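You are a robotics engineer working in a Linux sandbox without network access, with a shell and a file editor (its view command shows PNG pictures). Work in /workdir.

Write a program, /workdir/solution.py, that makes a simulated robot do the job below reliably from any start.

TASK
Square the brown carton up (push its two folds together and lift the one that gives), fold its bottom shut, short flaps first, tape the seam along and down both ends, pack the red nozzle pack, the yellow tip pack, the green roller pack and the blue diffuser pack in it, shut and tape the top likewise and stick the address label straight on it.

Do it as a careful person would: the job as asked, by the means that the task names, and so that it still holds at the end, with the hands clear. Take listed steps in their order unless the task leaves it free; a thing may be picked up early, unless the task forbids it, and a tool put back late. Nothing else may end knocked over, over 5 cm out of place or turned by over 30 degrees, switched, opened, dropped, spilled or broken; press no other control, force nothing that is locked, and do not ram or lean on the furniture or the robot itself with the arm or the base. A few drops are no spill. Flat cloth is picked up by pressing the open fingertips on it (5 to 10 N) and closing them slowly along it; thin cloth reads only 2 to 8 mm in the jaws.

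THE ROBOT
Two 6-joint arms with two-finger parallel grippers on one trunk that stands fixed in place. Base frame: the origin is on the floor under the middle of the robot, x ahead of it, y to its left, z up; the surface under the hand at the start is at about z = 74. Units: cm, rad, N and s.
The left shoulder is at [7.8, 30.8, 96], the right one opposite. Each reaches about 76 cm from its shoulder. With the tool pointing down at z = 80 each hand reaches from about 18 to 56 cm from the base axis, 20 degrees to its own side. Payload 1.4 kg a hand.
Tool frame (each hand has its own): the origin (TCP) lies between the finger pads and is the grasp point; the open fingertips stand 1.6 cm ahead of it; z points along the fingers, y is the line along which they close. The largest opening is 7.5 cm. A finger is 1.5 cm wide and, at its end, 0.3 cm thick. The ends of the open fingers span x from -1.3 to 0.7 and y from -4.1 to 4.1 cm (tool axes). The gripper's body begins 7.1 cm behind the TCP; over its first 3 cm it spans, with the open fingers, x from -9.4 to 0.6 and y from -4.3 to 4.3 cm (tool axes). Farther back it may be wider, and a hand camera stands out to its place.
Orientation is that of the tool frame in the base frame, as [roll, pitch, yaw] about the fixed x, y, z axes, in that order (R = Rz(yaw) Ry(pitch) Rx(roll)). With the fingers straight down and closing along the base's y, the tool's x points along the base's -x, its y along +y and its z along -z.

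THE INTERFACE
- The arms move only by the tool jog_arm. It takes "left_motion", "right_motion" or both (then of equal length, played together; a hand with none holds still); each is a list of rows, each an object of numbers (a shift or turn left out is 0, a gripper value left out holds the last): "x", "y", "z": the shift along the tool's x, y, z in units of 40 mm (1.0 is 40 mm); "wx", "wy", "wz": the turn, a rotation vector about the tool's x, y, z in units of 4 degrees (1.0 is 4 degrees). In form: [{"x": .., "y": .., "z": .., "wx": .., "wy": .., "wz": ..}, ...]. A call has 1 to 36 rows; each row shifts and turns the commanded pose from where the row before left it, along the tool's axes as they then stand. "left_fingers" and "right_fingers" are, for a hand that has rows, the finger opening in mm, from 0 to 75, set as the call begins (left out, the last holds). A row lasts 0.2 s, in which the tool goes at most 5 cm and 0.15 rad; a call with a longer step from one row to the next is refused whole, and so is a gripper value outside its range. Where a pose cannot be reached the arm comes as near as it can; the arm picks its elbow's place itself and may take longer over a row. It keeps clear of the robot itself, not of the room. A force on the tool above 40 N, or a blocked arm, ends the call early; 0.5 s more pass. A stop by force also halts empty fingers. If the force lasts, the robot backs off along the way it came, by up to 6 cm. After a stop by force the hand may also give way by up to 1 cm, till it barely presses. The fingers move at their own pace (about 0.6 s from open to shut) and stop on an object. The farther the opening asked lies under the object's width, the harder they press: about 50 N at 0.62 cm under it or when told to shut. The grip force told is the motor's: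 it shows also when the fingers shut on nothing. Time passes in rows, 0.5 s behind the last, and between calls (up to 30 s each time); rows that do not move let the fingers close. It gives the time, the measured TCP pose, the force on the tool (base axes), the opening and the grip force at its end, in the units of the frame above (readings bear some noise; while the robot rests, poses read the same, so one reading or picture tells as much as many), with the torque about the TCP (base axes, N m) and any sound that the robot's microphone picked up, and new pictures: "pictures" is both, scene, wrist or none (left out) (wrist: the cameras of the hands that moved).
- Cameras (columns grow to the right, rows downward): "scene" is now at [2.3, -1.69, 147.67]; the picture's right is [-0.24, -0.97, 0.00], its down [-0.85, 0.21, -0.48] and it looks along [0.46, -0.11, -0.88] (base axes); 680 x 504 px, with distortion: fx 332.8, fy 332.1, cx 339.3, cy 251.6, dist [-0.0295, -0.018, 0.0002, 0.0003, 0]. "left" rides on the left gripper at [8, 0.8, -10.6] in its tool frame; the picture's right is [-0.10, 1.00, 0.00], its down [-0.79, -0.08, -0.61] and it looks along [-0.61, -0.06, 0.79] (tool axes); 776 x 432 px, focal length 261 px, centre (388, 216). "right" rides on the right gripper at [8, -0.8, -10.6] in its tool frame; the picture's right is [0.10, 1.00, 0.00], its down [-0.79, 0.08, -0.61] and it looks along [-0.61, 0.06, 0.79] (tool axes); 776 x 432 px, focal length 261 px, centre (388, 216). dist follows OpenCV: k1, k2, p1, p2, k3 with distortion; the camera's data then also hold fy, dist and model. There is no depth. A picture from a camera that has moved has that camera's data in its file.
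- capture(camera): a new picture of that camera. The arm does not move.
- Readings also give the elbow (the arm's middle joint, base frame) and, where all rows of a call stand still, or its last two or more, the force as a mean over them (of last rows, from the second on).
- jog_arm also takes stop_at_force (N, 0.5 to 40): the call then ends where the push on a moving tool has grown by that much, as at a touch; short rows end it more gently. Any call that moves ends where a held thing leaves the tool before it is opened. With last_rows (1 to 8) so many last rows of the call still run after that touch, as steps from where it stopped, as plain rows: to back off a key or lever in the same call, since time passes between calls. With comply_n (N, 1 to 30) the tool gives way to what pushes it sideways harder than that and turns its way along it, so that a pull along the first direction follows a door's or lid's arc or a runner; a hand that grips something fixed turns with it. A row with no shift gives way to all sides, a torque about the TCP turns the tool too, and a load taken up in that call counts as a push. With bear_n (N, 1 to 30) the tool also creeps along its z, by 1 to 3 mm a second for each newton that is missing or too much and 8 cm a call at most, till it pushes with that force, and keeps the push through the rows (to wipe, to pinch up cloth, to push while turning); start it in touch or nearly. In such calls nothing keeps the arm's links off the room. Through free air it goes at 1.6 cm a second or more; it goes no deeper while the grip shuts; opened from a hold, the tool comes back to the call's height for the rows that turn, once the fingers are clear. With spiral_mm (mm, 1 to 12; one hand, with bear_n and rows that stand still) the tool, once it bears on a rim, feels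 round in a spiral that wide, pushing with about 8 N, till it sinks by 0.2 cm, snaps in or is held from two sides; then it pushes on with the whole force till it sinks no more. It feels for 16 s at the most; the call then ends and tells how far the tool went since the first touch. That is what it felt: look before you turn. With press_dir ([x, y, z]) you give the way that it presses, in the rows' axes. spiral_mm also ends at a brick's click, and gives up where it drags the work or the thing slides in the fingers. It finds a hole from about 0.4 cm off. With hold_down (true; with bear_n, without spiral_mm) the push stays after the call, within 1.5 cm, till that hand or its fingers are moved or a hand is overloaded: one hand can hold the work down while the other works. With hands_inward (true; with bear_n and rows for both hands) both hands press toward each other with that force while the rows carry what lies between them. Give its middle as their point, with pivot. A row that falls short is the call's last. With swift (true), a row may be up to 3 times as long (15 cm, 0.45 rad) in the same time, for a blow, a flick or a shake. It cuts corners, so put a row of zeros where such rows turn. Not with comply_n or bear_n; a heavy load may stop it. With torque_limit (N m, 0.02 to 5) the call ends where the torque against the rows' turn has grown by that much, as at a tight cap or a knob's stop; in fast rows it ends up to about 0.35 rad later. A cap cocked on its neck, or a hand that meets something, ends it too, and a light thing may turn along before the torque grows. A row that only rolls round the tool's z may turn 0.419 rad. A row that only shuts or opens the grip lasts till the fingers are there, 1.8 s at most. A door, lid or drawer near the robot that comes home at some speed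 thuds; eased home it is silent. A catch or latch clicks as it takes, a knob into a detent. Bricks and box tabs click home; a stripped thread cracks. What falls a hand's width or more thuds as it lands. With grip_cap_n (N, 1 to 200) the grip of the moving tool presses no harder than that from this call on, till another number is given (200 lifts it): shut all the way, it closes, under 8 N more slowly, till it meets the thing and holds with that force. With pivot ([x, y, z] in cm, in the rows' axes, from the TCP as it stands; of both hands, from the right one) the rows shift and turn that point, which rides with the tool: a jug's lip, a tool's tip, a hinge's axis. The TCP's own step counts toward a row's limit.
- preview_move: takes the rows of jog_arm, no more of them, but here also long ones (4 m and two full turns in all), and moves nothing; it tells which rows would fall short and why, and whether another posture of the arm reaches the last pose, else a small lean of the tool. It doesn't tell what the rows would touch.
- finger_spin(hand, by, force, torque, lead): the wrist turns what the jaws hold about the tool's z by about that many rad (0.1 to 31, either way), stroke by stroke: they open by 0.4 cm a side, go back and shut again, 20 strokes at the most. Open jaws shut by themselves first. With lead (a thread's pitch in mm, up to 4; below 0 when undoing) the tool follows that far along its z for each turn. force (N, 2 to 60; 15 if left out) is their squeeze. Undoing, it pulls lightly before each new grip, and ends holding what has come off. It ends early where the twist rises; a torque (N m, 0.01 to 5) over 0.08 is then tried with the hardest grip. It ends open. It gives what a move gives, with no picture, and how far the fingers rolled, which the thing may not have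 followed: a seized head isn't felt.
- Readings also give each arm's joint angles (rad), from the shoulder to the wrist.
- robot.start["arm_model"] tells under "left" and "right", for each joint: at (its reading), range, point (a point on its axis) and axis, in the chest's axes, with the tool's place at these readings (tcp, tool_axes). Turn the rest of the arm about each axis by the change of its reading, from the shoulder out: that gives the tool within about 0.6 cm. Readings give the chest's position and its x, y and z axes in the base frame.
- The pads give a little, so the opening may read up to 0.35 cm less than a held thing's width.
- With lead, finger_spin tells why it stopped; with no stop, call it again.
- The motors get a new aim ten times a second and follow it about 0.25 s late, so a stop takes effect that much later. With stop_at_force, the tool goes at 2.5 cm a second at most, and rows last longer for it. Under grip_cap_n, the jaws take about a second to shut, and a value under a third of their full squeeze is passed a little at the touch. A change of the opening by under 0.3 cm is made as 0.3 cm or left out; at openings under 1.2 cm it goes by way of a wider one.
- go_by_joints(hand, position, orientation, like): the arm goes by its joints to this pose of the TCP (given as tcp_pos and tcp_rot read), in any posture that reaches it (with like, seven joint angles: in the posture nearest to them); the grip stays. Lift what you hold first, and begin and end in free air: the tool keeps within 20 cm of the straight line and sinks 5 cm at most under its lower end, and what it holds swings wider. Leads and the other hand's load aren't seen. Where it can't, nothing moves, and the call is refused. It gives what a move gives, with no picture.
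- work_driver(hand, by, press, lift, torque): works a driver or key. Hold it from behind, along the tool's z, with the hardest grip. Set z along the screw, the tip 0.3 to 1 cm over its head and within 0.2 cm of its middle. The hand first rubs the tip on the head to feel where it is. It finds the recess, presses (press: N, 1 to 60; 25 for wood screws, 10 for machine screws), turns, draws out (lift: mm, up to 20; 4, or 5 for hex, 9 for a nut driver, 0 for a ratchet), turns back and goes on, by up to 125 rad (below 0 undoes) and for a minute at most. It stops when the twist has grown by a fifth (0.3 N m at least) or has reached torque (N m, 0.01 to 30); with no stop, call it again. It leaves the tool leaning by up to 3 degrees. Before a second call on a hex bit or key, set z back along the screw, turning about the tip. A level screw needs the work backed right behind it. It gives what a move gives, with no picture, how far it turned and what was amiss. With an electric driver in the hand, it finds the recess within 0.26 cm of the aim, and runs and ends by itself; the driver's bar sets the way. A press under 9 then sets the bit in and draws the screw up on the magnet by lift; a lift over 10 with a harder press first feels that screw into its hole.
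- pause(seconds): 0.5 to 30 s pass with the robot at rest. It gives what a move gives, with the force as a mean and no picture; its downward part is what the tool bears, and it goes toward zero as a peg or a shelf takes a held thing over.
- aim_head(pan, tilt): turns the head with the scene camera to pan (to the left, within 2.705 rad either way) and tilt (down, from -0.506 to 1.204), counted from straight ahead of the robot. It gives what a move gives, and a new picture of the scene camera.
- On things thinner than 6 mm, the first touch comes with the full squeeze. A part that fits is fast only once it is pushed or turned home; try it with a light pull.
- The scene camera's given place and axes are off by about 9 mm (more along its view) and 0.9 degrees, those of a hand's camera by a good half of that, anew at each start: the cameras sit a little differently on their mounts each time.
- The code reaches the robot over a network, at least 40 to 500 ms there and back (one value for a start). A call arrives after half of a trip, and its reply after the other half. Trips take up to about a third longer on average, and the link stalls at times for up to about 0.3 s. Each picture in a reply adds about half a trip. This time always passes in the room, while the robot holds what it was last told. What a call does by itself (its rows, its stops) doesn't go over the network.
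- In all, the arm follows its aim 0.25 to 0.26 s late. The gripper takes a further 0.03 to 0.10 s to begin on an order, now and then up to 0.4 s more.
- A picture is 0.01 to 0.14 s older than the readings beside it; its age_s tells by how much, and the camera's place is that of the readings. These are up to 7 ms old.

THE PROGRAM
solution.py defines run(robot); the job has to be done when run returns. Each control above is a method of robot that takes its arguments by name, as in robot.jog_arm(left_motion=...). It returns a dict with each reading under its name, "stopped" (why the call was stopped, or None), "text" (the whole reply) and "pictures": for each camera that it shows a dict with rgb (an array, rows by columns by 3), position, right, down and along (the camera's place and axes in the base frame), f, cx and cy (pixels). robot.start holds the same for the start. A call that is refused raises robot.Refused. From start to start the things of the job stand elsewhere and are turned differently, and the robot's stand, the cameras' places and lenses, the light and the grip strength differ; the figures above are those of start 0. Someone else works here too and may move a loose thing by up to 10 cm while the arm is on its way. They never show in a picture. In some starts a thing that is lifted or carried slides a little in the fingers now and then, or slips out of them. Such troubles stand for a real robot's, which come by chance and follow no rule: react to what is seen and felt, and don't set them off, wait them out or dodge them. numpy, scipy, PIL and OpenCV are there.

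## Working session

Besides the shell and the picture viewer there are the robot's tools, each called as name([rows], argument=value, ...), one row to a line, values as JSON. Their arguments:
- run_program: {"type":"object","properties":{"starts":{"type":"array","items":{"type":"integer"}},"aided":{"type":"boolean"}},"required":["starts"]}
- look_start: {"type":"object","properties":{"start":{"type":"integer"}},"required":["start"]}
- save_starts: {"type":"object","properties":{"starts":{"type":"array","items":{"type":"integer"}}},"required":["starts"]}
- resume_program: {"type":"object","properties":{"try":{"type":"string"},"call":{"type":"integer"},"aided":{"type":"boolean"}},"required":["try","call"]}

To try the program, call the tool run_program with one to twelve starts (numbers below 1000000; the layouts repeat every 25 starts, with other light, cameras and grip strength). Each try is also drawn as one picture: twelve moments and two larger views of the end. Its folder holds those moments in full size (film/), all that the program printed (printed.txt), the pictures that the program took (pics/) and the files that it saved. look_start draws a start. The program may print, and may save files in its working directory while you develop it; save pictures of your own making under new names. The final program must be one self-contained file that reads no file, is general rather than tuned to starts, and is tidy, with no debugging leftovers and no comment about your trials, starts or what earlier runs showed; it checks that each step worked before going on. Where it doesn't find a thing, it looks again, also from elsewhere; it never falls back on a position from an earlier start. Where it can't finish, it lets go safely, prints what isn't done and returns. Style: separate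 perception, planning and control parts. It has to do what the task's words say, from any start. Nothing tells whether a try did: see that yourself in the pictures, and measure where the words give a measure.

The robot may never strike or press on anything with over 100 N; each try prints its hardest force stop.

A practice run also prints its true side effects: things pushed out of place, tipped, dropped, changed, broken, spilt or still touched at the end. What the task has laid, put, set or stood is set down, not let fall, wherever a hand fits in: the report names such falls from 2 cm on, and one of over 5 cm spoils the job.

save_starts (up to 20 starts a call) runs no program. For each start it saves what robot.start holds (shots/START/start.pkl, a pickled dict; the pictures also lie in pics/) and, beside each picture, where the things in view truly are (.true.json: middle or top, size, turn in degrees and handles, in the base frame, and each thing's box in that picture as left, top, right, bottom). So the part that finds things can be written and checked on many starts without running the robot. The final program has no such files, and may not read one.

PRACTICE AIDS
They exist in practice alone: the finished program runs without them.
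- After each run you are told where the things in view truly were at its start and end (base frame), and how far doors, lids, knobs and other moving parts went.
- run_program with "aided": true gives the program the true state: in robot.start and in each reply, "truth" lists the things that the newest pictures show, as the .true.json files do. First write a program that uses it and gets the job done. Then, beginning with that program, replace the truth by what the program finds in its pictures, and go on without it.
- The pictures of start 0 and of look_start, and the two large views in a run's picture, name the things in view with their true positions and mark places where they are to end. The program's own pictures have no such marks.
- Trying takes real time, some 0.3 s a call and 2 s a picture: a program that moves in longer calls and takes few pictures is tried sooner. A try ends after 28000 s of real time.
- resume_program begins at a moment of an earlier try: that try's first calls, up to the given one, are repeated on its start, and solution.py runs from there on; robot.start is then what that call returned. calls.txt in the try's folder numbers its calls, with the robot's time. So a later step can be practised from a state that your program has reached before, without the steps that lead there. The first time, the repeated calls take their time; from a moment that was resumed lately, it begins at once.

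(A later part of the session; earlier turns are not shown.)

```bash
cd /workdir; cat src/c_poses.py
```

```text
# --- The flat carton ---

# A fingertip that presses on something flat: where (in that thing's frame) and how the hand leans.
Press = namedtuple("Press", "point lean swing camera")
LEANS = tuple(itertools.product((25, 35, 45, 55, 62, 68), (0, -30, 30), (-1, 1)))


def press_pose(side, frame, press, height=0.0, force=None):
    point = spot(frame, *press.point) + UP * height
    pose = placing(point, leaning(azimuth_from(side, point) + press.swing, press.lean, press.camera), finger_edge(-press.camera))
    return pose if force is None else bearing(side, pose, (point, force))


def plan_press(side, frames, points, blocks, table, touched=()):
    """How a fingertip can press on one of the points of a flat thing all along its frames."""
    def rate(press):
        if not all(within(table, spot(frame, *press.point), 2.5) for frame in frames):
            return -1.0
        poses = [press_pose(side, frame, press) for frame in frames] + [press_pose(side, frames[0], press, 3.0)]
        return fitness(side, poses, hand_balls(side, 0.0), blocks, touched)

    return best_of([Press(point, *lean) for point in points for lean in LEANS], rate,
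                   lambda press: 0.001 * (abs(press.lean - 35) + abs(press.swing)) + 0.01 * (press.camera != INWARD[side])
                   + 0.01 * points.index(press.point))


def plan_pull(name, pack, blocks, table):
    """A hand, frames and a press that pull a far pack towards that hand's shoulder; None if there are none."""
    for side in sorted(SIDES, key=lambda side: norm(pack.p - SHOULDER[side])):
        for swing, length in itertools.product((0, 25, -25, 50, -50), (9.0, 6.0)):
            way = rot_z(azimuth_from(side, pack.p) + swing) @ -AHEAD
            frames = sweep(pack, shifted(pack, way * length), 4)
            if min(gap_between(block_on(frame, PACKS[name]), blocks) for frame in frames[1:]) > 1.0:
                press = plan_press(side, frames, [tuple(pack.R.T @ way * -0.4 + UP * PACKS[name][2])], blocks, table)
                if press:
                    return frames, {side: press}
    return None


def sweep(start, goal, count=5):
    return [between(start, goal, t) for t in np.linspace(0, 1, count)]


def plan_drag(start, goal, blocks, table):
    """Frames and two presses that drag the flat carton to a goal, or as far towards it as one go allows; None if none do."""
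    points = {"left": [(x, y, 1.1) for y in (5, 8, 0) for x in (0, -4, 4, 9, -9)],
              "right": [(x, y, 1.3) for y in (-19, -15, -23) for x in (0, -4, 4, 9, -9)]}
    for part in (1.0, 0.6, 0.35):
        frames = sweep(start, between(start, goal, part))
        presses = {side: plan_press(side, frames, points[side], blocks, table) for side in SIDES}
        if all(presses.values()) and all(ball_clearance(*[arm_balls(side, press_pose(side, frame, presses[side]), hand_balls(side, 0.0))
                                                          for side in SIDES]) > 2.0 for frame in frames):
            return frames, presses
    return None


FORK_OPENING, OVERBEND = 0.5, 133.0
BRACING_TIP, FORK_TIP = finger_edge(1), finger_edge(-1, FORK_OPENING)


def bracing_pose(carton, point, angle=0.0, force=np.zeros(3)):
    """The left fingertip at the fold that stays down; it leans and then backs away as the short walls pass an angle."""
    point = point + carton.R @ LEFT * max(0.0, 9.2 * math.tan(math.radians(max(angle - 90, 0))) - 5.0)
    pose = placing(point, leaning(yaw_of(carton.R) - 65, np.interp(angle, (30, 105), (28, 58)), -1), BRACING_TIP)
    return bearing("left", pose, (point, force))


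def fork_pose(carton, point, force=np.zeros(3)):
    """The right fingertips, a little apart, at the fold that gives."""
    return bearing("right", placing(point, leaning(yaw_of(carton.R) + 65, 40, 1), FORK_TIP), (point, force))


def fold_arc(angle, radius=SHORT_WALL):
    """How far the fold that gives has come, in the carton's frame, when the short walls stand at an angle."""
    return vec(0.0, SHORT_WALL - radius * cos(angle), radius * sin(angle) - 0.5)


def plan_squaring_place(carton, station, blocks, table, bother):
    """Where the flat carton is best squared: where it lies, unless a place by the station is worth the bother."""
    def rate(frame):
        braced, giving = spot(frame, 0, FOLD_BRACED, 0), spot(frame, 0, FOLD_GIVING, 0)
        along = frame.R @ LEFT
        if not within(table, [braced + 3 * along, giving - 3 * along, frame.p], 6.0):
            return -1.0
        swept = min(gap_between(flat_block(f), blocks) for f in sweep(carton, frame)[1:]) - min(gap_between(flat_block(carton), blocks), 1.5)
        left = [bracing_pose(frame, braced + 0.5 * UP, angle) for angle in (0, 105, OVERBEND)]
        right = [fork_pose(frame, giving - 3.5 * along)] + [fork_pose(frame, giving + frame.R @ fold_arc(angle)) for angle in (60, OVERBEND)]
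        return min(0.05 + swept / 10, fitness("left", left, hand_balls("left", 0.0), blocks), fitness("right", right, hand_balls("right", FORK_OPENING), blocks))

    def cost(frame):
        offset = frame.p - station.p + 7.0 * LEFT
        return 0.008 * norm(offset * vec(1, 0.7, 0)) + 0.003 * abs(yaw_of(frame.R) + 3) + bother * (frame is not carton)

    places = [on_table(station.p[0] + x, station.p[1] + y, yaw) for x in range(-6, 5, 2) for y in range(-11, 6, 2) for yaw in (-15, -3, 9)]
    return best_of([carton] + places, rate, cost)


# --- Squeezing the box between two fingertips; a frame then stands for the point between them ---

Hold = namedtuple("Hold", "pitch lean")
LEVEL_HOLDS = tuple(Hold(pitch, lean) for pitch in range(-30, 100, 10) for lean in (24, 30, 40, 50, 60))
ROLLING_HOLDS = tuple(Hold(pitch, lean) for pitch in range(50, 95, 5) for lean in (35, 45, 55))
SQUEEZE, STAND_OFF = 8.0, 2.8


def squeeze_pose(side, frame, hold, gap=0.0, force=0.0):
    forward, inward = rot_y(-hold.pitch), INWARD[side] * LEFT
    R = tool_axes(forward @ -UP * cos(hold.lean) + inward * sin(hold.lean), forward @ -AHEAD)
    point = frame.p - frame.R @ inward * (HALF_LENGTH + gap)
    pose = placing(point, frame.R @ R, finger_edge(INWARD[side]))
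    return bearing(side, pose, (point, frame.R @ inward * force + 0.5 * UP)) if force else pose


def plan_holds(frames, holds, carton, blocks, least=0.0):
    """For both hands, a hold that lasts through the frames; None if there is none."""
    def rate(side, hold):
        hand = hand_balls(side, 0.0)
        poses = [squeeze_pose(side, frame, hold) for frame in frames[1::2]] + [squeeze_pose(side, frames[k], hold, STAND_OFF) for k in (0, -1)]
        commands = [squeeze_pose(side, frame, hold, 0.0, SQUEEZE) for frame in frames[::2]]
        return min(reach_margin(side, *commands), 0.03 + fitness(side, [squeeze_pose(side, frames[0], hold)], hand, [], [carton]),
                   fitness(side, poses, hand, [*blocks, *ROBOT_BLOCKS])) - least

    chosen = {side: best_of(holds, functools.partial(rate, side), lambda hold: 0.0006 * abs(hold.lean - 43)) for side in SIDES}
    return chosen if all(chosen.values()) else None


def plan_shift(box, goal, height, carton, blocks):
    """Frames and holds that slide and turn the box, held at a height, to a goal or part of the way; None if none do."""
    for part in (1.0, 0.6, 0.35):
        frames = [shifted(frame, UP * height) for frame in sweep(box, between(box, goal, part))]
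        holds = plan_holds(frames, LEVEL_HOLDS, carton, blocks)
        if holds:
            return frames, holds
    return None


def plan_roll(start, end, ahead, carton, blocks):
    """Frames and holds that roll the box forward onto the face that lies ahead of the grip; None if none do."""
    high = start.p[2] - TABLE

    def edge(angle):
        return rot_y(angle) @ vec(ahead, 0, -high)

    def landed(angle):
        return Pose(spot(end, -high, 0, 0) - end.R @ edge(angle), end.R)

    for turn in (90, 85, 80, 75, 70):
        frames = [start]
        for t in np.linspace(0, 1, 7):
            p, R = between(start, landed(turn), t)
            frames.append(Pose(vec(*p[:2], TABLE + 1.5 - edge(turn * t)[2]), R @ rot_y(turn * t)))
        frames += [Pose(landed(angle).p - UP * sink, end.R @ rot_y(turn)) for angle, sink in ((turn, 0), (45 + turn / 2, 0.3), (90, 0.3))]
        holds = plan_holds(frames, ROLLING_HOLDS, carton, blocks, 0.03)
        if holds:
            return frames, holds
    return None


# --- The flaps ---

OVERFOLD = 143.0


def short_flap_pose(side, box, top, angle, force=0.0):
    """A shut hand that folds the short flap on its side to an angle."""
    m = INWARD[side]
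    tip = spot(box, 0, -m * (11.15 - 6.0 * sin(angle) + 0.9 * cos(angle)), top + SHORT_HINGE + 6.0 * cos(angle) + 0.4 * sin(angle))
    pose = placing(tip, box.R @ pointing(np.interp(angle, (60, 130), (40, 24)), m * 90))
    return bearing(side, pose, (tip, box.R @ vec(0, m * cos(angle), -sin(angle)) * force))


def long_flap_poses(side, box, top, angle, force=0.0, back=0.0):
    """One hand folds a long flap, the right the far one and the left the near one, while the other braces the box."""
    m, hinge = INWARD[side], top + LONG_HINGE
    radius, way = np.interp(angle, (45, 90), (5.6, 5.0)), np.interp(angle, (0, 15, 75, 90), (10, 12, 68, 90))
    tip = spot(box, m * (7.7 - radius * sin(angle) + 0.5 * cos(angle) + back * (1 + 0.2 * m)), 0.5 * m,
               hinge + radius * cos(angle) + 0.3 * sin(angle) + 0.2 * back)
    wall, axes = (vec(-8.2, -1.0, -1.5), pointing(55, -35)) if side == "right" else (vec(8.8, 1.0, -2.0), pointing(50, 75))
    wall = spot(box, wall[0] - 0.8 * m * back, wall[1], hinge + wall[2])
    return {side: bearing(side, placing(tip, box.R @ pointing(45, m * 55)), (tip, box.R @ vec(-m * cos(way), 0, -sin(way)) * force)),
            other(side): bearing(other(side), placing(wall, box.R @ axes), (wall, box.R @ AHEAD * m * 0.85 * force * cos(angle)))}


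def straddle_pose(box, height, force=0.0):
    """The open left hand with one fingertip on each long flap."""
    point = spot(box, 0, 3.0, height)
    return bearing("left", placing(point, box.R @ pointing(40, -90)), (point, -UP * force))


# --- The packs ---

# Where a pack goes in the box: the hand's place across and along, its lean and pitch, and how far off its middle the pack is held.
Slot = namedtuple("Slot", "across along lean pitch overhang")
SLOTS = {"red": Slot(-2.7, -1.8, -7, 12, 2.4), "yellow": Slot(3.6, -6.0, 12, 34, -1.2),
         "green": Slot(-2.9, -6.2, -7, 34, -0.6), "blue": Slot(4.0, -1.8, 12, 12, 2.0)}
GRIP_HEIGHT, BOX_FLOOR, HOVER = 2.4, 0.7, 5.0

# How a pack is taken: the hand's azimuth as seen from the pack, its pitch and how far off its middle the pack is held.
Pick = namedtuple("Pick", "azimuth pitch overhang")


def pick_pose(pack, pick, height=0.0):
    way = pack.R @ rot_z(pick.azimuth)
    return Pose(pack.p + way @ vec(pick.overhang, 0, GRIP_HEIGHT + height), way @ pointing(pick.pitch))


def picks_of(name, overhang):
    square = PACKS[name][0] - PACKS[name][1] < 0.1
    return [Pick(azimuth, pitch, overhang) for azimuth in range(0, 360, 90 if square else 180) for pitch in (6, 12, 20, 27, 34, 40, 45)]


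def pick_fitness(side, pack, pick, blocks, opening=FULL_OPENING):
    return fitness(side, [pick_pose(pack, pick), pick_pose(pack, pick, HOVER)], hand_balls(side, opening), blocks)


def plan_pick(name, pack, blocks, least=0.0):
    """How the left hand takes a pack so that it will lie level in its slot, or None."""
    slot = SLOTS[name]
    picks = [pick for pick in picks_of(name, slot.overhang) if abs(pick.pitch - slot.pitch) <= 22]
    return best_of(picks, lambda pick: pick_fitness("left", pack, pick, blocks) - least, lambda pick: 0.006 * abs(pick.pitch - slot.pitch))


def plan_set_aside(side, name, pack, blocks, needed, table, standing):
    """A pick and a free place for a pack, outside the needed room, from which the left hand can pack it later; or None."""
    def rate(option):
        pick, place = option
        solid = block_on(place, PACKS[name])
        if not within(table, corners(solid), 2.5) or reach_margin(side, pick_pose(place, pick)) < 0.02:
            return -1.0
        room = min(gap_between(solid, needed), gap_between(solid, blocks) - 2.8)
        if room < 0 or not plan_pick(name, place, [*blocks, *standing], 0.04):
            return -1.0
        return min(0.08 + room / 25, usable[pick], pick_fitness(side, place, pick, blocks))

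    usable = {pick: pick_fitness(side, pack, pick, blocks) for pick in picks_of(name, 0.0)}
    picks = sorted((pick for pick in usable if usable[pick] > 0), key=lambda pick: 0.002 * abs(pick.pitch - 25) - usable[pick])[:3]
    options = [(pick, on_table(x, y, azimuth - pick.azimuth)) for pick in picks for azimuth in (-90, -45, 0, 45)
               for x in np.arange(26.0, 66.0, 2.5) for y in np.arange(-10.0, 45.0, 2.5)]
    return best_of(options, rate, lambda option: 0.0012 * norm(option[1].p - vec(42, 38, TABLE)))


def packing_way(box, slot):
    """The left hand's poses from above the open box down to a slot."""
    def at(across, along, height, lean, pitch):
        return Pose(spot(box, across, along, height), box.R @ rot_y(-lean) @ pointing(pitch, -90))
    low = BOX_FLOOR + GRIP_HEIGHT
    return [at(0, -5.6, 22.0, 6, 38), at(0, -6.1, 11.5, 3, 36), at(slot.across, slot.along - 0.2, low + 3.5, slot.lean, slot.pitch),
            at(slot.across, slot.along, low, slot.lean, slot.pitch)]


def plan_station(blocks, table):
    """Where the box stands while it is folded and packed."""
    def rate(box):
        poses = {"left": [pose for slot in SLOTS.values() for pose in packing_way(box, slot)], "right": []}
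        for side, top in itertools.product(SIDES, (BOTTOM_UP, UPRIGHT)):
            poses[side] += [short_flap_pose(side, box, top, angle) for angle in (-30, OVERFOLD)]
            for step in ((0, 0, 2.5), (45, 8, 0), (90, 10, 0)):
                for hand, pose in long_flap_poses(side, box, top, *step).items():
                    poses[hand].append(pose)
        return min(0.06 + edge_distance(table, corners(box_block(box, 0))) / 25, 0.04 + gap_between(block_on(box, (26, 24, 1)), blocks) / 25,
                   *(0.04 + fitness(side, poses[side], hand_balls(side, 0.0), blocks) for side in SIDES))

    places = [on_table(x, y, 0) for x in range(34, 52) for y in range(-9, 6)]
    return best_of(places, rate, lambda box: 0.004 * norm(box.p - vec(42.5, -3.5, TABLE)))


def room_needed(station):
    """The room that the box and the hands take at the station, with what the box hides behind it."""
    return [block_on(station, (80.0, 60.0, 10.0), x=22.0, y=-12.0)]


# --- The tape gun ---

GUN_GRASP = Pose(vec(-5.8, -1.75, -0.8), pointing(-12, 180))
GUN_MIDDLE, GUN_WEIGHT = vec(2.2, -1.0, 0.0), 5.0
GUN_BALLS = np.array([(3.75 + 3 * cos(a), 0.85 + 3 * sin(a), 0, 3.0) for a in range(0, 360, 60)] + [(11.5, -2.8, 0, 2.8)]
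                     + [(14.15, -5.05, z, 1.3) for z in (-1.7, 1.7)] + [(x, -1.75, 0, 1.6) for x in (-14, -11, -8)], float)
GUN_IN_HAND = np.column_stack([(GUN_BALLS[:, :3] - GUN_GRASP.p) @ GUN_GRASP.R, GUN_BALLS[:, 3]])
WALL = HALF_LENGTH + ROLLER_RADIUS


def gun_grasp_pose(gun, height=0.0):
    return Pose(spot(gun, *(GUN_GRASP.p + UP * (GUN_HEIGHT + height))), gun.R @ GUN_GRASP.R)


def gun_fitness(gun, blocks):
    """Above zero where the gun lies so that it can be taken up for taping."""
    return fitness("right", [gun_grasp_pose(gun, height) for height in (0.0, 8.0)], hand_balls("right", 6.0), blocks)


# How the end of the handle is held to tow the gun over the table; as the jaws shut, they turn the gun by skew.
Tow = namedtuple("Tow", "pitch lean skew")
TOW_POINT = vec(-12.8, -1.75, 0.0)


def towing_pose(gun, tow, height=0.0):
    return placing(spot(gun, *TOW_POINT) + UP * (1.8 + height), gun.R @ pointing(tow.pitch, 0, tow.lean))


def turned_about(frame, point, angle):
    """A frame turned about one of its points."""
    return Pose(spot(Pose(spot(frame, *point), frame.R @ rot_z(angle)), *-point), frame.R @ rot_z(angle))


def gun_sweep(start, goal):
    """The gun's frames on a way along which its roll runs straight."""
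    ends = [Pose(spot(frame, *GUN_ROLL), frame.R) for frame in (start, goal)]
    return [Pose(spot(frame, *-GUN_ROLL), frame.R) for frame in sweep(*ends)]


def plan_tow(gun, places, suits, cost, blocks, table):
    """The frames and the hold by which the gun is towed to the cheapest of the places that suits; None if none does."""
    def reached(frame, tow):
        return fitness("right", [towing_pose(frame, tow, height) for height in (0.0, HOVER)], hand_balls("right", 5.5), blocks)

    tows = [Tow(*values) for values in itertools.product((10, 20, 30, 40, 48), (0, -6, -12), (0, -10, -20, -28))]
    starts = {tow: turned_about(gun, TOW_POINT, tow.skew) for tow in tows}
    margins = {tow: reached(starts[tow], tow) for tow in tows}
    room = min(2.0, *(gap_between(part, blocks) for part in gun_blocks(gun)))

    def tow_to(place):
        return best_of([tow for tow in tows if margins[tow] > 0], lambda tow: min(margins[tow], reached(place, tow)),
                       lambda tow: 0.004 * abs(tow.lean) + 0.003 * abs(tow.skew) + 0.0005 * abs(tow.pitch - 25))

    def rate(place):
        margin = suits(place)
        tow = tow_to(place) if margin > 0 else None
        if tow is None:
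            return -1.0
        parts = [part for frame in gun_sweep(starts[tow], place)[1:] for part in gun_blocks(frame)]
        return min(margin, margins[tow] + 0.05, reached(place, tow) + 0.05, edge_distance(table, corners(parts[-2])) / 20,
                   0.1 + (min(gap_between(part, blocks) for part in parts) - room) / 10)

    place = best_of(places, rate, cost)
    return place and (gun_sweep(starts[tow_to(place)], place), tow_to(place))


def plan_tow_ready(gun, blocks, table):
    """A short tow to where the gun can be taken up."""
    places = [shifted(turned_about(gun, GUN_ROLL, turn), vec(x, y, 0)) for x in range(-24, 13, 3) for y in range(-18, 19, 3)
              for turn in range(-21, 90, 7)]
    return plan_tow(gun, places, lambda place: gun_fitness(place, blocks) - 0.07,
                    lambda place: 0.004 * norm(spot(place, *GUN_ROLL) - spot(gun, *GUN_ROLL)) + 0.0012 * angle_between(place.R, gun.R), blocks, table)


def plan_tow_home(gun, home, blocks, table):
    """A tow back to where the gun was found, as closely as the arm can."""
    places = [shifted(turned_about(home, vec(0, 0, 0), turn), vec(x, y, 0)) for x in (0, -1, -2) for y in (0, 1, 2) for turn in range(0, -21, -4)]
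    return plan_tow(gun, places, lambda place: 0.1, lambda place: 0.02 * norm(place.p - home.p) + 0.003 * angle_between(place.R, home.R), blocks, table)


def taping_pose(box, at, lean, roller=GUN_ROLLER, force=None):
    """The right hand when the roller is at a point of the box's frame and the gun's handle leans ahead of it by an angle."""
    way = box.R @ LEFT
    down = -UP * cos(lean) - way * sin(lean)
    R = np.column_stack([down, np.cross(np.cross(UP, way), down), np.cross(UP, way)])
    point = spot(box, *at)
    pose = Pose(point + R @ (GUN_GRASP.p - roller), R @ GUN_GRASP.R)
    if force is None:
        return pose
    return bearing("right", pose, (point + R @ (GUN_MIDDLE - roller), UP * GUN_WEIGHT), (point, box.R @ vec(0, *force)))


def taping_course(box, top):
    """Some poses of the right hand along the tape's course: before the left hand lets go of the flaps, and after it."""
    first = ((-18.0, -4.0, -10), (-WALL, -5.5, -10), (-WALL, 1.2, -10), (-4.0, 1.2, 0))
    second = ((8.0, 1.2, 52), (WALL, 0.0, 52), (WALL, -6.5, 52), (WALL, -6.5, 22), (WALL + 4.0, -5.5, 22))
    return [[taping_pose(box, (0, along, top + height), lean, force=(0, 0)) for along, height, lean in part] for part in (first, second)]


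def plan_hold_down(box, top, blocks):
    """A pose of the shut left hand on the taped box that keeps farthest from the gun at the second end."""
    gun_hand = np.vstack([hand_balls("right", 2.6), GUN_IN_HAND])
    gun_arm = np.vstack([arm_balls("right", pose, gun_hand) for pose in taping_course(box, top)[1]])

    def rate(pose):
        margin = fitness("left", [pose, shifted(pose, UP * 3)], hand_balls("left", 0.0), blocks)
        return margin if margin < 0.03 else min(margin, 0.03 + ball_clearance(arm_balls("left", pose, hand_balls("left", 0.0)), gun_arm) / 100)

    return best_of([placing(spot(box, 3.8, along, top), pointing(pitch, azimuth)) for along in (-3, -1, 1)
                    for pitch in (30, 40, 50) for azimuth in range(-115, -30, 15)], rate)


def plan_taping_place(station, top, blocks, table):
    """Where and how the box stands while it is taped."""
    gun_hand = np.vstack([hand_balls("right", 2.6), GUN_IN_HAND])

    def rate(box):
        course = sum(taping_course(box, top), [])
        margin = min(reach_margin("right", *course), reach_margin("left", straddle_pose(box, top + 6.5), straddle_pose(box, top, 20)),
                     0.1 + edge_distance(table, corners(box_block(box, 0))) / 30)
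        for pose in course if margin > 0 else ():
            margin = min(margin, (clearance(arm_balls("right", pose, gun_hand), blocks) - 1.0) / 15)
        return min(margin, min(gap_between(box_block(frame, 1), blocks) for frame in sweep(station, box)) / 15) if margin > 0 else margin

    places = [on_table(x, y, yaw) for x in np.arange(35, 53, 1.5) for y in np.arange(-18, 8, 1.5) for yaw in (45, 50, 55, 60)]
    return best_of(places, rate, lambda box: 0.003 * norm(box.p - station.p + 3 * LEFT) + 0.002 * abs(yaw_of(box.R) - 55))


# --- The label ---

# How the label is held: the hand's azimuth as seen from the label, how steeply it dips, and the camera's side.
Pinch = namedtuple("Pinch", "swing dip camera")
LABEL_OVERLAP = 1.8


def label_pose(label, pinch, along, height=0.0):
    """The left hand with its fingertips that far onto the label."""
    tip = spot(label, along - LABEL_LENGTH / 2, 0, FEEDER_HEIGHT + height)
    return placing(tip, leaning(yaw_of(label.R) + pinch.swing, 90 - pinch.dip, pinch.camera))


def laying_pose(box, pinch, back, height, turn=0.0):
    """The left hand holding the label by its end over the box's top."""
    tip = spot(box, 0, LABEL_LENGTH / 2 - LABEL_OVERLAP + back, UPRIGHT + height)
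    return placing(tip, leaning(yaw_of(box.R) - 90 + pinch.swing + turn, 90 - max(pinch.dip, 22), pinch.camera))


def plan_label(label, box, blocks, table):
    """A place for the box, best where it stands, and a pinch with which the label can be taken and laid on it; or None."""
    def rate(option):
        place, pinch = option
        solid = box_block(place, UPRIGHT)
        taking = [label_pose(label, pinch, along, height) for along, height in ((LABEL_OVERLAP, 0), (-2.5, 0), (-6, 5))]
        laying = [laying_pose(place, pinch, back, height) for back, height in ((0, 1.2), (0, 7), (7, 3))]
        margin = min(reach_margin("left", *taking, *laying), 0.1 + edge_distance(table, corners(solid)) / 30)
        if margin < 0:
            return margin
        return min(margin, fitness("left", taking, hand_balls("left", 3.0), [solid], blocks),
                   fitness("left", laying, hand_balls("left", 0.0), blocks, [solid]) + 0.05, gap_between(solid, blocks) / 15)

    pinches = [Pinch(*values) for values in itertools.product((0, -10, 10, -20, 20, -30, 30), (14, 20, 26), (1, -1))]
    places = [box] + [shifted(box, vec(x, y, 0)) for x in (-6, -3, 0, 3) for y in (-16, -12, -8, -4, 4, 8, 12, 16)]
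    return best_of(list(itertools.product(places, pinches)), rate,
                   lambda option: 0.001 * (abs(option[1].swing) + 2 * abs(option[1].dip - 18)) + 0.002 * norm(option[0].p - box.p)
                   + 0.08 * (option[0] is not box))


def plan_dab(box, blocks):
    """The pose of the shut right hand that presses on a point of the label, as a function of that point and the force."""
    def pose(axes, across, along, height, force=0.0):
        point = spot(box, across, along, UPRIGHT + height)
        return bearing("right", placing(point, box.R @ pointing(*axes)), (point, -UP * force))

    def rate(axes):
        return 0.2 + fitness("right", [pose(axes, x, y, 0.0) for x in (-2.2, 2.2) for y in (-4.0, 4.0)], hand_balls("right", 0.0), blocks)

    axes = max(itertools.product((20, 30, 40, 50), (20, 0, -20, -40)), key=lambda axes: min(rate(axes), 0.3) - 0.001 * (axes[0] - axes[1]))
    return functools.partial(pose, axes)
```

```bash
cd /workdir; cat src/b_perception.py
```

```text
# =====================================================================================================================
# Perception: colours as compared with the bare table, and known shapes fitted to their outlines.
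# =====================================================================================================================

Fit = namedtuple("Fit", "values misfit seen")

# For each colour: the range of its hue and the strength from which a pixel counts as of that colour.
COLOURS = {"card": (-76, -36, 0.21), "red": (-30, 15, 0.4), "yellow": (-100, -71, 0.35), "green": (-170, -120, 0.3),
           "blue": (100, 155, 0.28), "gun": (-72, 15, 0.36), "tape": (-72, -40, 0.6)}
TOP_VIEW = np.stack(np.meshgrid(np.arange(15.0, 100.0, 0.2), np.arange(-90.0, 70.0, 0.2), indexing="ij"), axis=-1)


class View:
    """A picture with the camera that took it. Balls that cover the robot mark where things may be hidden."""

    def __init__(self, picture, mount=np.zeros(6), hiding=()):
        axes = Rotation.from_matrix(np.column_stack([picture["right"], picture["down"], picture["along"]])).as_matrix()
        self.rgb = np.asarray(picture["rgb"])
        self.position = np.array(picture["position"], float) + axes @ mount[:3]
        self.R = axes @ turned_by(mount[3:])
        self.K = np.array([[picture["f"], 0, picture["cx"]], [0, picture.get("fy", picture["f"]), picture["cy"]], [0, 0, 1.0]])
        self.distortion = np.array(picture.get("dist", np.zeros(5)), float)
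        self.hidden = np.zeros(self.rgb.shape[:2], np.uint8)
        for ball in hiding:
            depth = (ball[:3] - self.position) @ self.R[:, 2]
            if depth > 3.0:
                radius = self.K[0, 0] * (ball[3] + 1.5) * norm(ball[:3] - self.position) / depth ** 2
                cv2.circle(self.hidden, tuple(np.clip(self.project(ball[:3]), -9999, 9999).astype(int).tolist()), int(radius), 1, -1)

    def project(self, points):
        local = (np.asarray(points, float) - self.position) @ self.R
        x, y = (local[..., k] / np.maximum(local[..., 2], 0.1) for k in (0, 1))
        k1, k2, p1, p2, k3 = self.distortion
        r2 = np.minimum(x * x + y * y, 2.5)
        gain = 1 + r2 * (k1 + r2 * (k2 + r2 * k3))
        bent = np.stack([x * gain + 2 * p1 * x * y + p2 * (r2 + 2 * x * x), y * gain + 2 * p2 * x * y + p1 * (r2 + 2 * y * y)], -1)
        return bent * np.diag(self.K)[:2] + self.K[:2, 2]

    def rays(self, pixels):
        pixels = np.asarray(pixels, float)
        flat = cv2.undistortPoints(pixels.reshape(-1, 1, 2), self.K, self.distortion).reshape(-1, 2)
        return (np.column_stack([flat, np.ones(len(flat))]) @ self.R.T).reshape(pixels.shape[:-1] + (3,))

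    def at_height(self, pixels, z):
        rays = self.rays(pixels)
        return self.position + rays * ((z - self.position[2]) / np.minimum(rays[..., 2], -1e-3))[..., None]

    def sample(self, image, points):
        """An image's values where these points are seen; zero outside the picture."""
        pixels = self.project(points).astype(np.float32).reshape(-1, points.shape[-2], 2)
        values = cv2.remap(image.astype(np.float32), pixels[..., 0], pixels[..., 1], cv2.INTER_LINEAR)
        return values.reshape(points.shape[:-1] + image.shape[2:])

    def from_above(self, image, z):
        return self.sample(image, np.dstack([TOP_VIEW, np.full(TOP_VIEW.shape[:2], z)]))

    def tones(self):
        """Hue, strength of colour and lightness of every pixel, as compared with the bare table."""
        logs = np.log(cv2.GaussianBlur(self.rgb.astype(np.float32), (0, 0), 0.6) + 4.0)
        rows, columns = np.mgrid[0:logs.shape[0]:6, 0:logs.shape[1]:6]
        x, y, _ = self.at_height(np.dstack([columns, rows]), TABLE).transpose(2, 0, 1)
        near = logs[rows, columns]
        grey = np.ptp(near, axis=2) < 0.3
        table = near[grey & (x > 35) & (x < 78) & (y > -55) & (y < 45)]
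        table = table if len(table) > 100 else near[grey]
        table = table[table[:, 1] > np.percentile(table[:, 1], 75) - 0.45]
        red, green, blue = (logs - np.median(table, axis=0)).transpose(2, 0, 1)
        return np.degrees(np.arctan2(blue - green, red - green)), np.hypot(blue - green, red - green), green

    def coloured(self, colour):
        """How surely (0 to 1) each pixel is of a colour."""
        hue, strength, light = self.tones
        if colour == "white":
            return np.clip((light - 0.1) / 0.2, 0, 1) * (strength < 0.35)
        low, high, least = COLOURS[colour]
        return np.clip((strength / least - 0.6) / 0.8, 0, 1) * ((hue > low) & (hue < high) & (light > -1.8))

    def evidence(self, *colours):
        """For each pixel: up to 1 where it has one of the colours, down to -1 where it shows something else."""
        evidence = 2 * np.max([self.coloured(colour) for colour in colours], axis=0) - 1
        return np.where(self.hidden, np.maximum(evidence, 0), evidence).astype(np.float32)

    def patches(self, mask, z, least, most):
        """Middles of the patches of a mask that cover between least and most square cm at a height, largest first."""
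        count, names, stats, middles = cv2.connectedComponentsWithStats(mask.astype(np.uint8))
        found = []
        for k in range(1, count):
            p, right, below = self.at_height(middles[k] + vec(0, 0, 1, 0, 0, 1).reshape(3, 2), z)
            area = stats[k, cv2.CC_STAT_AREA] * norm(np.cross(right - p, below - p))
            if least < area < most:
                found.append((area, p))
        return [p for _, p in sorted(found, key=lambda patch: -patch[0])]


def fit_outline(view, evidence, shape, guesses, steps, margin=4.0):
    """Fits the values of a shape (values -> convex sets of points) so that its outline holds most of the evidence."""
    steps = np.asarray(steps, float)
    points = np.vstack([part for guess in guesses for part in shape(guess)])
    pixels = view.project(points)
    border = margin * view.K[0, 0] / norm(points.mean(axis=0) - view.position)
    low = np.maximum(pixels.min(axis=0) - border, 0).astype(int)
    high = np.minimum(pixels.max(axis=0) + border, evidence.shape[::-1]).astype(int)
    if (high - low).min() < 8:
        return Fit(np.array(guesses[0], float), 1.0, 0.0)
    zoom = 360.0 / (high - low).max()
    field = cv2.resize(evidence[low[1]:high[1], low[0]:high[0]], None, fx=zoom, fy=zoom, interpolation=cv2.INTER_LINEAR)

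    def outline(values):
        mask = np.zeros(field.shape, np.uint8)
        for part in shape(values):
            hull = cv2.convexHull(((view.project(part) - low + 0.5) * zoom - 0.5).astype(np.float32))
            cv2.fillConvexPoly(mask, np.round(np.clip(hull, -9999, 9999) * 16).astype(np.int32), 1, cv2.LINE_8, 4)
        return mask

    def held(values):
        return cv2.sumElems(cv2.copyTo(field, outline(values)))[0]

    first = np.array(max(guesses, key=held), float)
    size = max(outline(first).sum(), 1)
    best = np.zeros(len(steps))
    for reach in (1.0, -0.5, 0.25):
        simplex = best + np.vstack([0 * best, reach * np.eye(len(steps))])
        best = optimize.minimize(lambda u: 2e-4 * u @ u - held(first + u * steps) / size, best, method="Nelder-Mead",
                                 options={"initial_simplex": simplex, "xatol": 0.03, "fatol": 1e-3, "maxfev": 70 * len(steps)}).x
    mask = outline(first + best * steps)
    inside, around = field[mask > 0], field[(cv2.distanceTransform(1 - mask, cv2.DIST_L2, 3) < 0.5 * zoom * border) & (mask == 0)]
    size = max(len(inside), 1)
    return Fit(first + best * steps, ((inside < -0.5).sum() + (around > 0.5).sum()) / size, (inside > 0.5).sum() / size)


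def calibrate_head(pictures):
    """The scene camera's offset on its mount, from corners on the table that it sees at several poses of the head."""
    level = TABLE + 1.5
    views = [View(picture) for picture in pictures]
    tops = [view.from_above(cv2.cvtColor(view.rgb, cv2.COLOR_RGB2GRAY), level).astype(np.uint8) for view in views]
    region = (TOP_VIEW[..., 0] > 22) & (TOP_VIEW[..., 0] < 72) & (TOP_VIEW[..., 1] > -55) & (TOP_VIEW[..., 1] < 40)
    marks = cv2.goodFeaturesToTrack(tops[0], 120, 0.01, 8, mask=region.astype(np.uint8), blockSize=5)
    pixels, known = [], []
    for view, top in zip(views, tops):
        top = np.clip(top * (np.median(tops[0][region & (top > 0)]) / np.median(top[region & (top > 0)])), 0, 255).astype(np.uint8)
        there, _, _ = cv2.calcOpticalFlowPyrLK(tops[0], top, marks, None, winSize=(17, 17), maxLevel=2)
        back, _, _ = cv2.calcOpticalFlowPyrLK(top, tops[0], there, None, winSize=(17, 17), maxLevel=2)
        pixels.append(view.project(np.column_stack([TOP_VIEW[0, 0] + 0.2 * there[:, 0, ::-1], np.full(len(marks), level)])))
        within = ((pixels[-1] > 12) & (pixels[-1] < vec(*view.rgb.shape[1::-1]) - 12)).all(axis=1)
        known.append(within & (np.linalg.norm(back - marks, axis=2)[:, 0] < 0.4))
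    known = np.array(known, float)[..., None]

    def spread(values):
        return (values - (values * known).sum(axis=0) / np.maximum(known.sum(axis=0), 1)) * known / 0.06

    def misses(mount):
        mounted = [View(picture, mount) for picture in pictures]
        place, above = (np.array([view.at_height(seen, z)[:, :2] for view, seen in zip(mounted, pixels)]) for z in (level, level + 1))
        apart, slope = spread(place), spread(above - place)
        height = -(apart * slope).sum(axis=(0, 2)) / ((slope ** 2).sum(axis=(0, 2)) + 0.25)
        return np.r_[(apart + slope * height[:, None]).ravel(), height / 2.0, mount[:3] / 1.0, mount[3:] / 0.02]

    return optimize.least_squares(misses, np.zeros(6), loss="cauchy", x_scale=[1, 1, 1, 0.01, 0.01, 0.01]).x


def find_table(view):
    """The table's top as a block, as far as it matters."""
    _, strength, light = view.tones
    bare = view.from_above((strength < 0.13) & (np.abs(light + 0.05) < 0.27), TABLE) > 0.5
    bare = cv2.morphologyEx((bare & (TOP_VIEW[..., 0] > 18.5) & (TOP_VIEW[..., 0] < 72)).astype(np.uint8), cv2.MORPH_OPEN, np.ones((7, 7)))
    count, names = cv2.connectedComponents(bare)
    middle = np.bincount(names[(TOP_VIEW[..., 0] > 40) & (np.abs(TOP_VIEW[..., 1] + 15) < 35)], minlength=count)
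    (x, y), (depth, length), yaw = cv2.minAreaRect(TOP_VIEW[names == 1 + middle[1:].argmax()].astype(np.float32))
    depth, length = (depth, length) if abs(wrap(yaw, 180)) < 45 else (length, depth)
    return block_on(on_table(x, y, wrap(yaw, 90)), (depth + 20.0, length, 0.0), x=10.0)


def find_leaflet(view, table):
    """A block over the leaflet that stands at the back of the table, or None."""
    _, strength, light = view.tones
    paper = view.from_above((strength > 0.07) & (strength < 0.25) & (light > 0.05), TABLE) > 0.5
    local = np.abs((TOP_VIEW - table.centre[:2]) @ table.R[:2, :2])
    paper &= (local[..., 1] < table.half[1]) & (TOP_VIEW[..., 0] > 55) & (TOP_VIEW[..., 0] < 90)
    paper = cv2.morphologyEx(cv2.morphologyEx(paper.astype(np.uint8), cv2.MORPH_CLOSE, np.ones((15, 15))), cv2.MORPH_OPEN, np.ones((7, 7)))
    count, names, stats, _ = cv2.connectedComponentsWithStats(paper)
    wide = [k for k in range(1, count) if stats[k, cv2.CC_STAT_WIDTH] > 100]
    if not wide:
        return None
    points = TOP_VIEW[names == max(wide, key=lambda k: stats[k, cv2.CC_STAT_AREA])]
    yaw = max(range(-45, 46, 2), key=lambda a: np.sum(points @ rot_z(a)[:2, 0] < np.min(points @ rot_z(a)[:2, 0]) + 1.0))
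    local = points @ rot_z(yaw)[:2, :2]
    foot = local[local[:, 0] < local[:, 0].min() + 3.0]
    x, y, _ = rot_z(yaw) @ vec(foot[:, 0].min(), (foot[:, 1].min() + foot[:, 1].max()) / 2, 0)
    return block_on(on_table(x, y, yaw), (20.0, max(np.ptp(foot[:, 1]), 42.0), 27.0), x=10.0)


def cylinder(middle, radius, half):
    around = np.radians(np.arange(0, 360, 20))
    return middle + np.vstack([np.column_stack([radius * np.cos(around), radius * np.sin(around), 0 * around + z]) for z in (-half, half)])


def flat_shape(values):
    return [corners(flat_block(on_table(*values)))]


def tube_shape(values):
    """The carton lying as a tube; the fourth value is the angle at which its short walls stand."""
    frame, lean = on_table(*values[:3]), values[3]
    section = [(y + up * 15.0 * cos(180 - lean), up * (0.7 + 15.0 * sin(lean))) for y in (-HALF_LENGTH, HALF_LENGTH) for up in (0, 1)]
    return [np.array([spot(frame, x, y, z) for x in (-HALF_TUBE, HALF_TUBE) for y, z in section])]


def lying_shape(values):
    return [corners(block_on(on_table(*values), (BOTTOM_UP, 2 * HALF_LENGTH, 2 * HALF_WIDTH)))]


def standing_shape(top):
    """The carton with its upper flaps shutting at top; after its place come the left, right, near and far flaps' angles."""
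    def shape(values):
        frame = on_table(*values[:3])
        parts = [corners(block_on(frame, (2 * HALF_WIDTH, 2 * HALF_LENGTH, top - 0.3)))]
        for angle, out, along, half, hinge in zip(values[3:], (LEFT, -LEFT, -AHEAD, AHEAD), (AHEAD, AHEAD, LEFT, LEFT),
                                                  (7.4, 7.4, 11.0, 11.0), (top - 0.6, top - 0.6, top - 0.25, top - 0.25)):
            root = out * (vec(HALF_WIDTH, HALF_LENGTH, 0) - 0.1) + UP * hinge
            edge = root + FLAP * (UP * cos(min(angle, 90)) - out * sin(min(angle, 90)))
            parts.append(np.array([spot(frame, *(point + along * end)) for point in (root, edge) for end in (-half, half)]))
        return parts
    return shape


def pack_shape(name):
    return lambda values: [corners(block_on(on_table(*values), PACKS[name]))]


def label_shape(values):
    frame = on_table(*values)
    return [np.array([spot(frame, x * LABEL_LENGTH / 2, y * LABEL_WIDTH / 2, FEEDER_HEIGHT) for x in (-1, 1) for y in (-1, 1)])]


def gun_shape(values):
    frame = on_table(*values)
    parts = cylinder(GUN_ROLL, ROLL_RADIUS, TAPE_WIDTH / 2), corners(GUN_HANDLE)
    return [spot(frame, 0, 0, GUN_HEIGHT) + part @ frame.R.T for part in parts]


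def search(view, evidence, shape, middles, yaws, more=(), more_steps=()):
    """The best fit of a shape whose first part is seen at one of the middles, in any of the yaws."""
    fits = []
    for middle in middles:
        guesses = []
        for yaw in yaws:
            centre = shape((0.0, 0.0, yaw, *more))[0].mean(axis=0)
            guesses.append((*(view.at_height(view.project(middle), centre[2]) - centre)[:2], yaw, *more))
        fits.append(fit_outline(view, evidence, shape, guesses, (1.0, 1.0, 5.0, *more_steps)))
    return min(fits, key=lambda fit: fit.misfit, default=Fit(None, 1.0, 0.0))


def card_middles(view, table):
    card = cv2.morphologyEx((view.coloured("card") > 0.5).astype(np.uint8), cv2.MORPH_CLOSE, np.ones((5, 5)))
    return [p for p in view.patches(card, TABLE + 5.0, 250, 2500) if within(table, p, -5.0)][:2]


def find_flat_carton(view, table):
    """The flat carton; the slots between its flaps tell its two ends apart."""
    fit = search(view, view.evidence("card"), flat_shape, card_middles(view, table), range(0, 180, 10))
    if fit.values is None:
        return fit
    frame = on_table(*fit.values)

    def slot(y):
        lines = np.array([[spot(frame, x * end, y + d, 1.0) for x in np.arange(6.0, 12.0, 0.5) for end in (-1, 1)] for d in np.arange(-1, 1.1, 0.2)])
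        return view.sample(view.tones[2], lines).mean(axis=1).min()

    if slot(FLAT_MIDDLE - 3.5) < slot(FLAT_MIDDLE + 3.5):
        return fit._replace(values=vec(*spot(frame, 0, 2 * FLAT_MIDDLE, 0)[:2], wrap(fit.values[2] + 180)))
    return fit._replace(values=vec(*fit.values[:2], wrap(fit.values[2])))


def filled_in(mask):
    """A mask with each of its patches made convex."""
    filled = np.zeros(mask.shape, np.uint8)
    for contour in cv2.findContours(mask.astype(np.uint8), cv2.RETR_EXTERNAL, cv2.CHAIN_APPROX_SIMPLE)[0]:
        cv2.fillConvexPoly(filled, cv2.convexHull(contour), 1)
    return filled


def pack_evidence(view, name):
    """A pack's colour and the white print that borders on it, as evidence and as a mask."""
    colour, white = view.coloured(name) > 0.5, view.coloured("white") > 0.5
    _, prints, stats, _ = cv2.connectedComponentsWithStats(white.astype(np.uint8))
    beside = np.unique(prints[white & (cv2.dilate(colour.astype(np.uint8), np.ones((5, 5))) > 0)])
    white = np.isin(prints, beside[stats[beside, cv2.CC_STAT_AREA] < 2 * colour.sum()])
    filled = filled_in(cv2.morphologyEx((colour | white).astype(np.uint8), cv2.MORPH_CLOSE, np.ones((3, 3))))
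    return np.maximum(view.evidence(name), 2.0 * (white | cv2.erode(filled, np.ones((3, 3)))) - 1).astype(np.float32), filled


def find_pack(view, name, table, taken=()):
    """A pack that lies on the table, outside the blocks that other things take."""
    evidence, filled = pack_evidence(view, name)
    middles = [p for p in view.patches(filled, TABLE + 2.0, 8, 140) if within(table, p) and clearance(np.r_[p, 0][None], taken) > 0]
    return search(view, evidence, pack_shape(name), middles[:3], range(0, 180, 12))


def find_gun(view, table):
    middles = [p for p in view.patches(filled_in(view.coloured("tape") > 0.5), TABLE + GUN_HEIGHT, 60, 250) if within(table, p)]
    return search(view, view.evidence("gun"), gun_shape, middles[:3], range(-180, 180, 8))


def label_evidence(view):
    bright = cv2.morphologyEx(np.clip((view.tones[2] + 0.4) / 0.6, 0, 1), cv2.MORPH_CLOSE, np.ones((5, 5)))
    return 2 * bright.astype(np.float32) - 1


def find_label(view, table):
    """The label: a white patch with the dark feeder around it."""
    white = cv2.morphologyEx((view.coloured("white") > 0.5).astype(np.uint8), cv2.MORPH_CLOSE, np.ones((5, 5)))
    middles = [p for p in view.patches(white, TABLE + FEEDER_HEIGHT, 50, 130) if within(table, p)]
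    return search(view, label_evidence(view), label_shape, middles[:4], range(-80, 81, 10))


# A state of the carton: its shape, the expected further values of that shape, and the block that it takes at a frame.
Form = namedtuple("Form", "shape more solid")
FLAT = Form(flat_shape, (), flat_block)
LYING = Form(lying_shape, (), lambda frame: block_on(frame, (BOTTOM_UP, 2 * HALF_LENGTH, 2 * HALF_WIDTH)))


def tube_form(lean):
    over = -SHORT_WALL * cos(lean)
    return Form(tube_shape, (lean,), lambda frame: block_on(frame, (2 * HALF_TUBE, 2 * HALF_LENGTH + abs(over), 0.7 + SHORT_WALL * sin(lean)), y=over / 2))


def standing_form(top, short=0.0, near=0.0, far=0.0):
    return Form(standing_shape(top), (short, short, near, far), lambda frame: box_block(frame, top + FLAP * cos(min(short, near, far))))


def trusted(fit):
    return fit.misfit < 0.14 and fit.seen > 0.45


def find_carton(view, table, form, near):
    """The carton in a form, where it is expected or else anywhere."""
    card = cv2.morphologyEx((view.coloured("card") > 0.5).astype(np.uint8), cv2.MORPH_CLOSE, np.ones((3, 3)))
    holes = np.zeros(card.shape, np.uint8)
    cv2.drawContours(holes, cv2.findContours(card, cv2.RETR_EXTERNAL, cv2.CHAIN_APPROX_SIMPLE)[0], -1, 1, -1)
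    evidence = np.maximum(view.evidence("card"), 2.0 * cv2.erode(holes, np.ones((3, 3))) - 1).astype(np.float32)
    steps, yaw = (10.0,) * len(form.more), yaw_of(near.R)
    fit = fit_outline(view, evidence, form.shape, [(*near.p[:2], yaw, *form.more)], (1.0, 1.0, 4.0, *steps))
    if trusted(fit):
        return fit
    if form is FLAT:
        return find_flat_carton(view, table)
    return search(view, evidence, form.shape, card_middles(view, table), yaw + np.arange(-80, 90, 10), form.more, steps)


def find_pack_below(view, name, near):
    """A pack as a hand's camera sees it, between the dark fingers."""
    evidence, _ = pack_evidence(view, name)
    evidence = np.where(view.tones[2] < -1.0, np.maximum(evidence, 0), evidence)
    guesses = [(near.p[0] + x, near.p[1] + y, yaw_of(near.R)) for x in (-1.5, 0, 1.5) for y in (-1.5, 0, 1.5)]
    return fit_outline(view, evidence, pack_shape(name), guesses, (0.7, 0.7, 5.0), 2.0)


def find_roller(view, gun):
    """The gun in the hand, near a pose; the first two values tell how far its roller is off along x and y."""
    strip = np.vstack([cylinder(GUN_ROLLER, ROLLER_RADIUS, TAPE_WIDTH / 2), [(7.5, -2.2, z) for z in (-2.4, 2.4)]])
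    parts = strip, cylinder(GUN_ROLL, ROLL_RADIUS, TAPE_WIDTH / 2), corners(GUN_HANDLE)

    def shape(values):
        turned = rot_x(values[2]) @ rot_y(values[3]) @ gun.R
        return [spot(gun, *GUN_ROLLER) + vec(*values[:2], 0) + (part - GUN_ROLLER) @ turned.T for part in parts]

    guesses = [(x, y, 0, 0) for x in (-2, 0, 2) for y in (-2, 0, 2)]
    return fit_outline(view, view.evidence("gun"), shape, guesses, (0.8, 0.8, 3.0, 3.0), 1.5)


def taped_share(view, box, top):
    """How much of the seam shows tape on both of its sides, and how far (cm) the tape runs down the end that faces the robot."""
    _, strength, _ = view.tones

    def stronger(points, beside):
        return view.sample(strength, np.array(points)) > 1.3 * np.median(view.sample(strength, np.array(beside)))

    along = np.arange(-10.5, 10.6, 0.5)
    seam = stronger([[spot(box, x, y, top) for y in along] for x in (-0.8, 0.8)], [[spot(box, x, y, top) for y in along] for x in (-6, 6)])
    down = np.arange(0.5, 7.1, 0.5)
    end = stronger([[spot(box, 0, HALF_LENGTH, top - z) for z in down]], [[spot(box, x, HALF_LENGTH, top - z) for z in down] for x in (-5.5, 5.5)])
    return seam.all(axis=0).mean(), 0.5 * end.sum()


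def find_stuck_label(view, box):
    """The label on the box's top; the values are its place and yaw."""
    def shape(values):
        return [label_shape(values)[0] + UP * (UPRIGHT - FEEDER_HEIGHT)]

    white = cv2.morphologyEx(view.coloured("white"), cv2.MORPH_CLOSE, np.ones((5, 5)))
    guesses = [(*spot(box, x, y, 0)[:2], yaw_of(box.R) - 90 + turn) for x in (-2, 0, 2) for y in (-3, 0, 3) for turn in (-20, 0, 20)]
    return fit_outline(view, (2 * white - 1).astype(np.float32), shape, guesses, (0.7, 0.7, 4.0), 2.0)


class Bench:
    """Where the things were last seen."""

    def __init__(self):
        self.table = self.label = self.gun = self.carton = None
        self.form, self.leaflet, self.packs = FLAT, [], {}

    def solid(self):
        return self.form.solid(self.carton)

    def fixtures(self):
        return [*self.leaflet, feeder_block(self.label)]

    def blocks(self, *without):
        """The blocks that all things take, but for those named."""
        if self.carton is None:
            return [block((60.0, 0.0, TABLE + 5.0), 0.0, (80.0, 180.0, 10.0))]
        things = {"carton": [self.solid()], "gun": gun_blocks(self.gun) if self.gun else [],
                  **{name: [block_on(frame, PACKS[name])] for name, frame in self.packs.items()}}
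        return self.fixtures() + [part for name, parts in things.items() if name not in without for part in parts]
```

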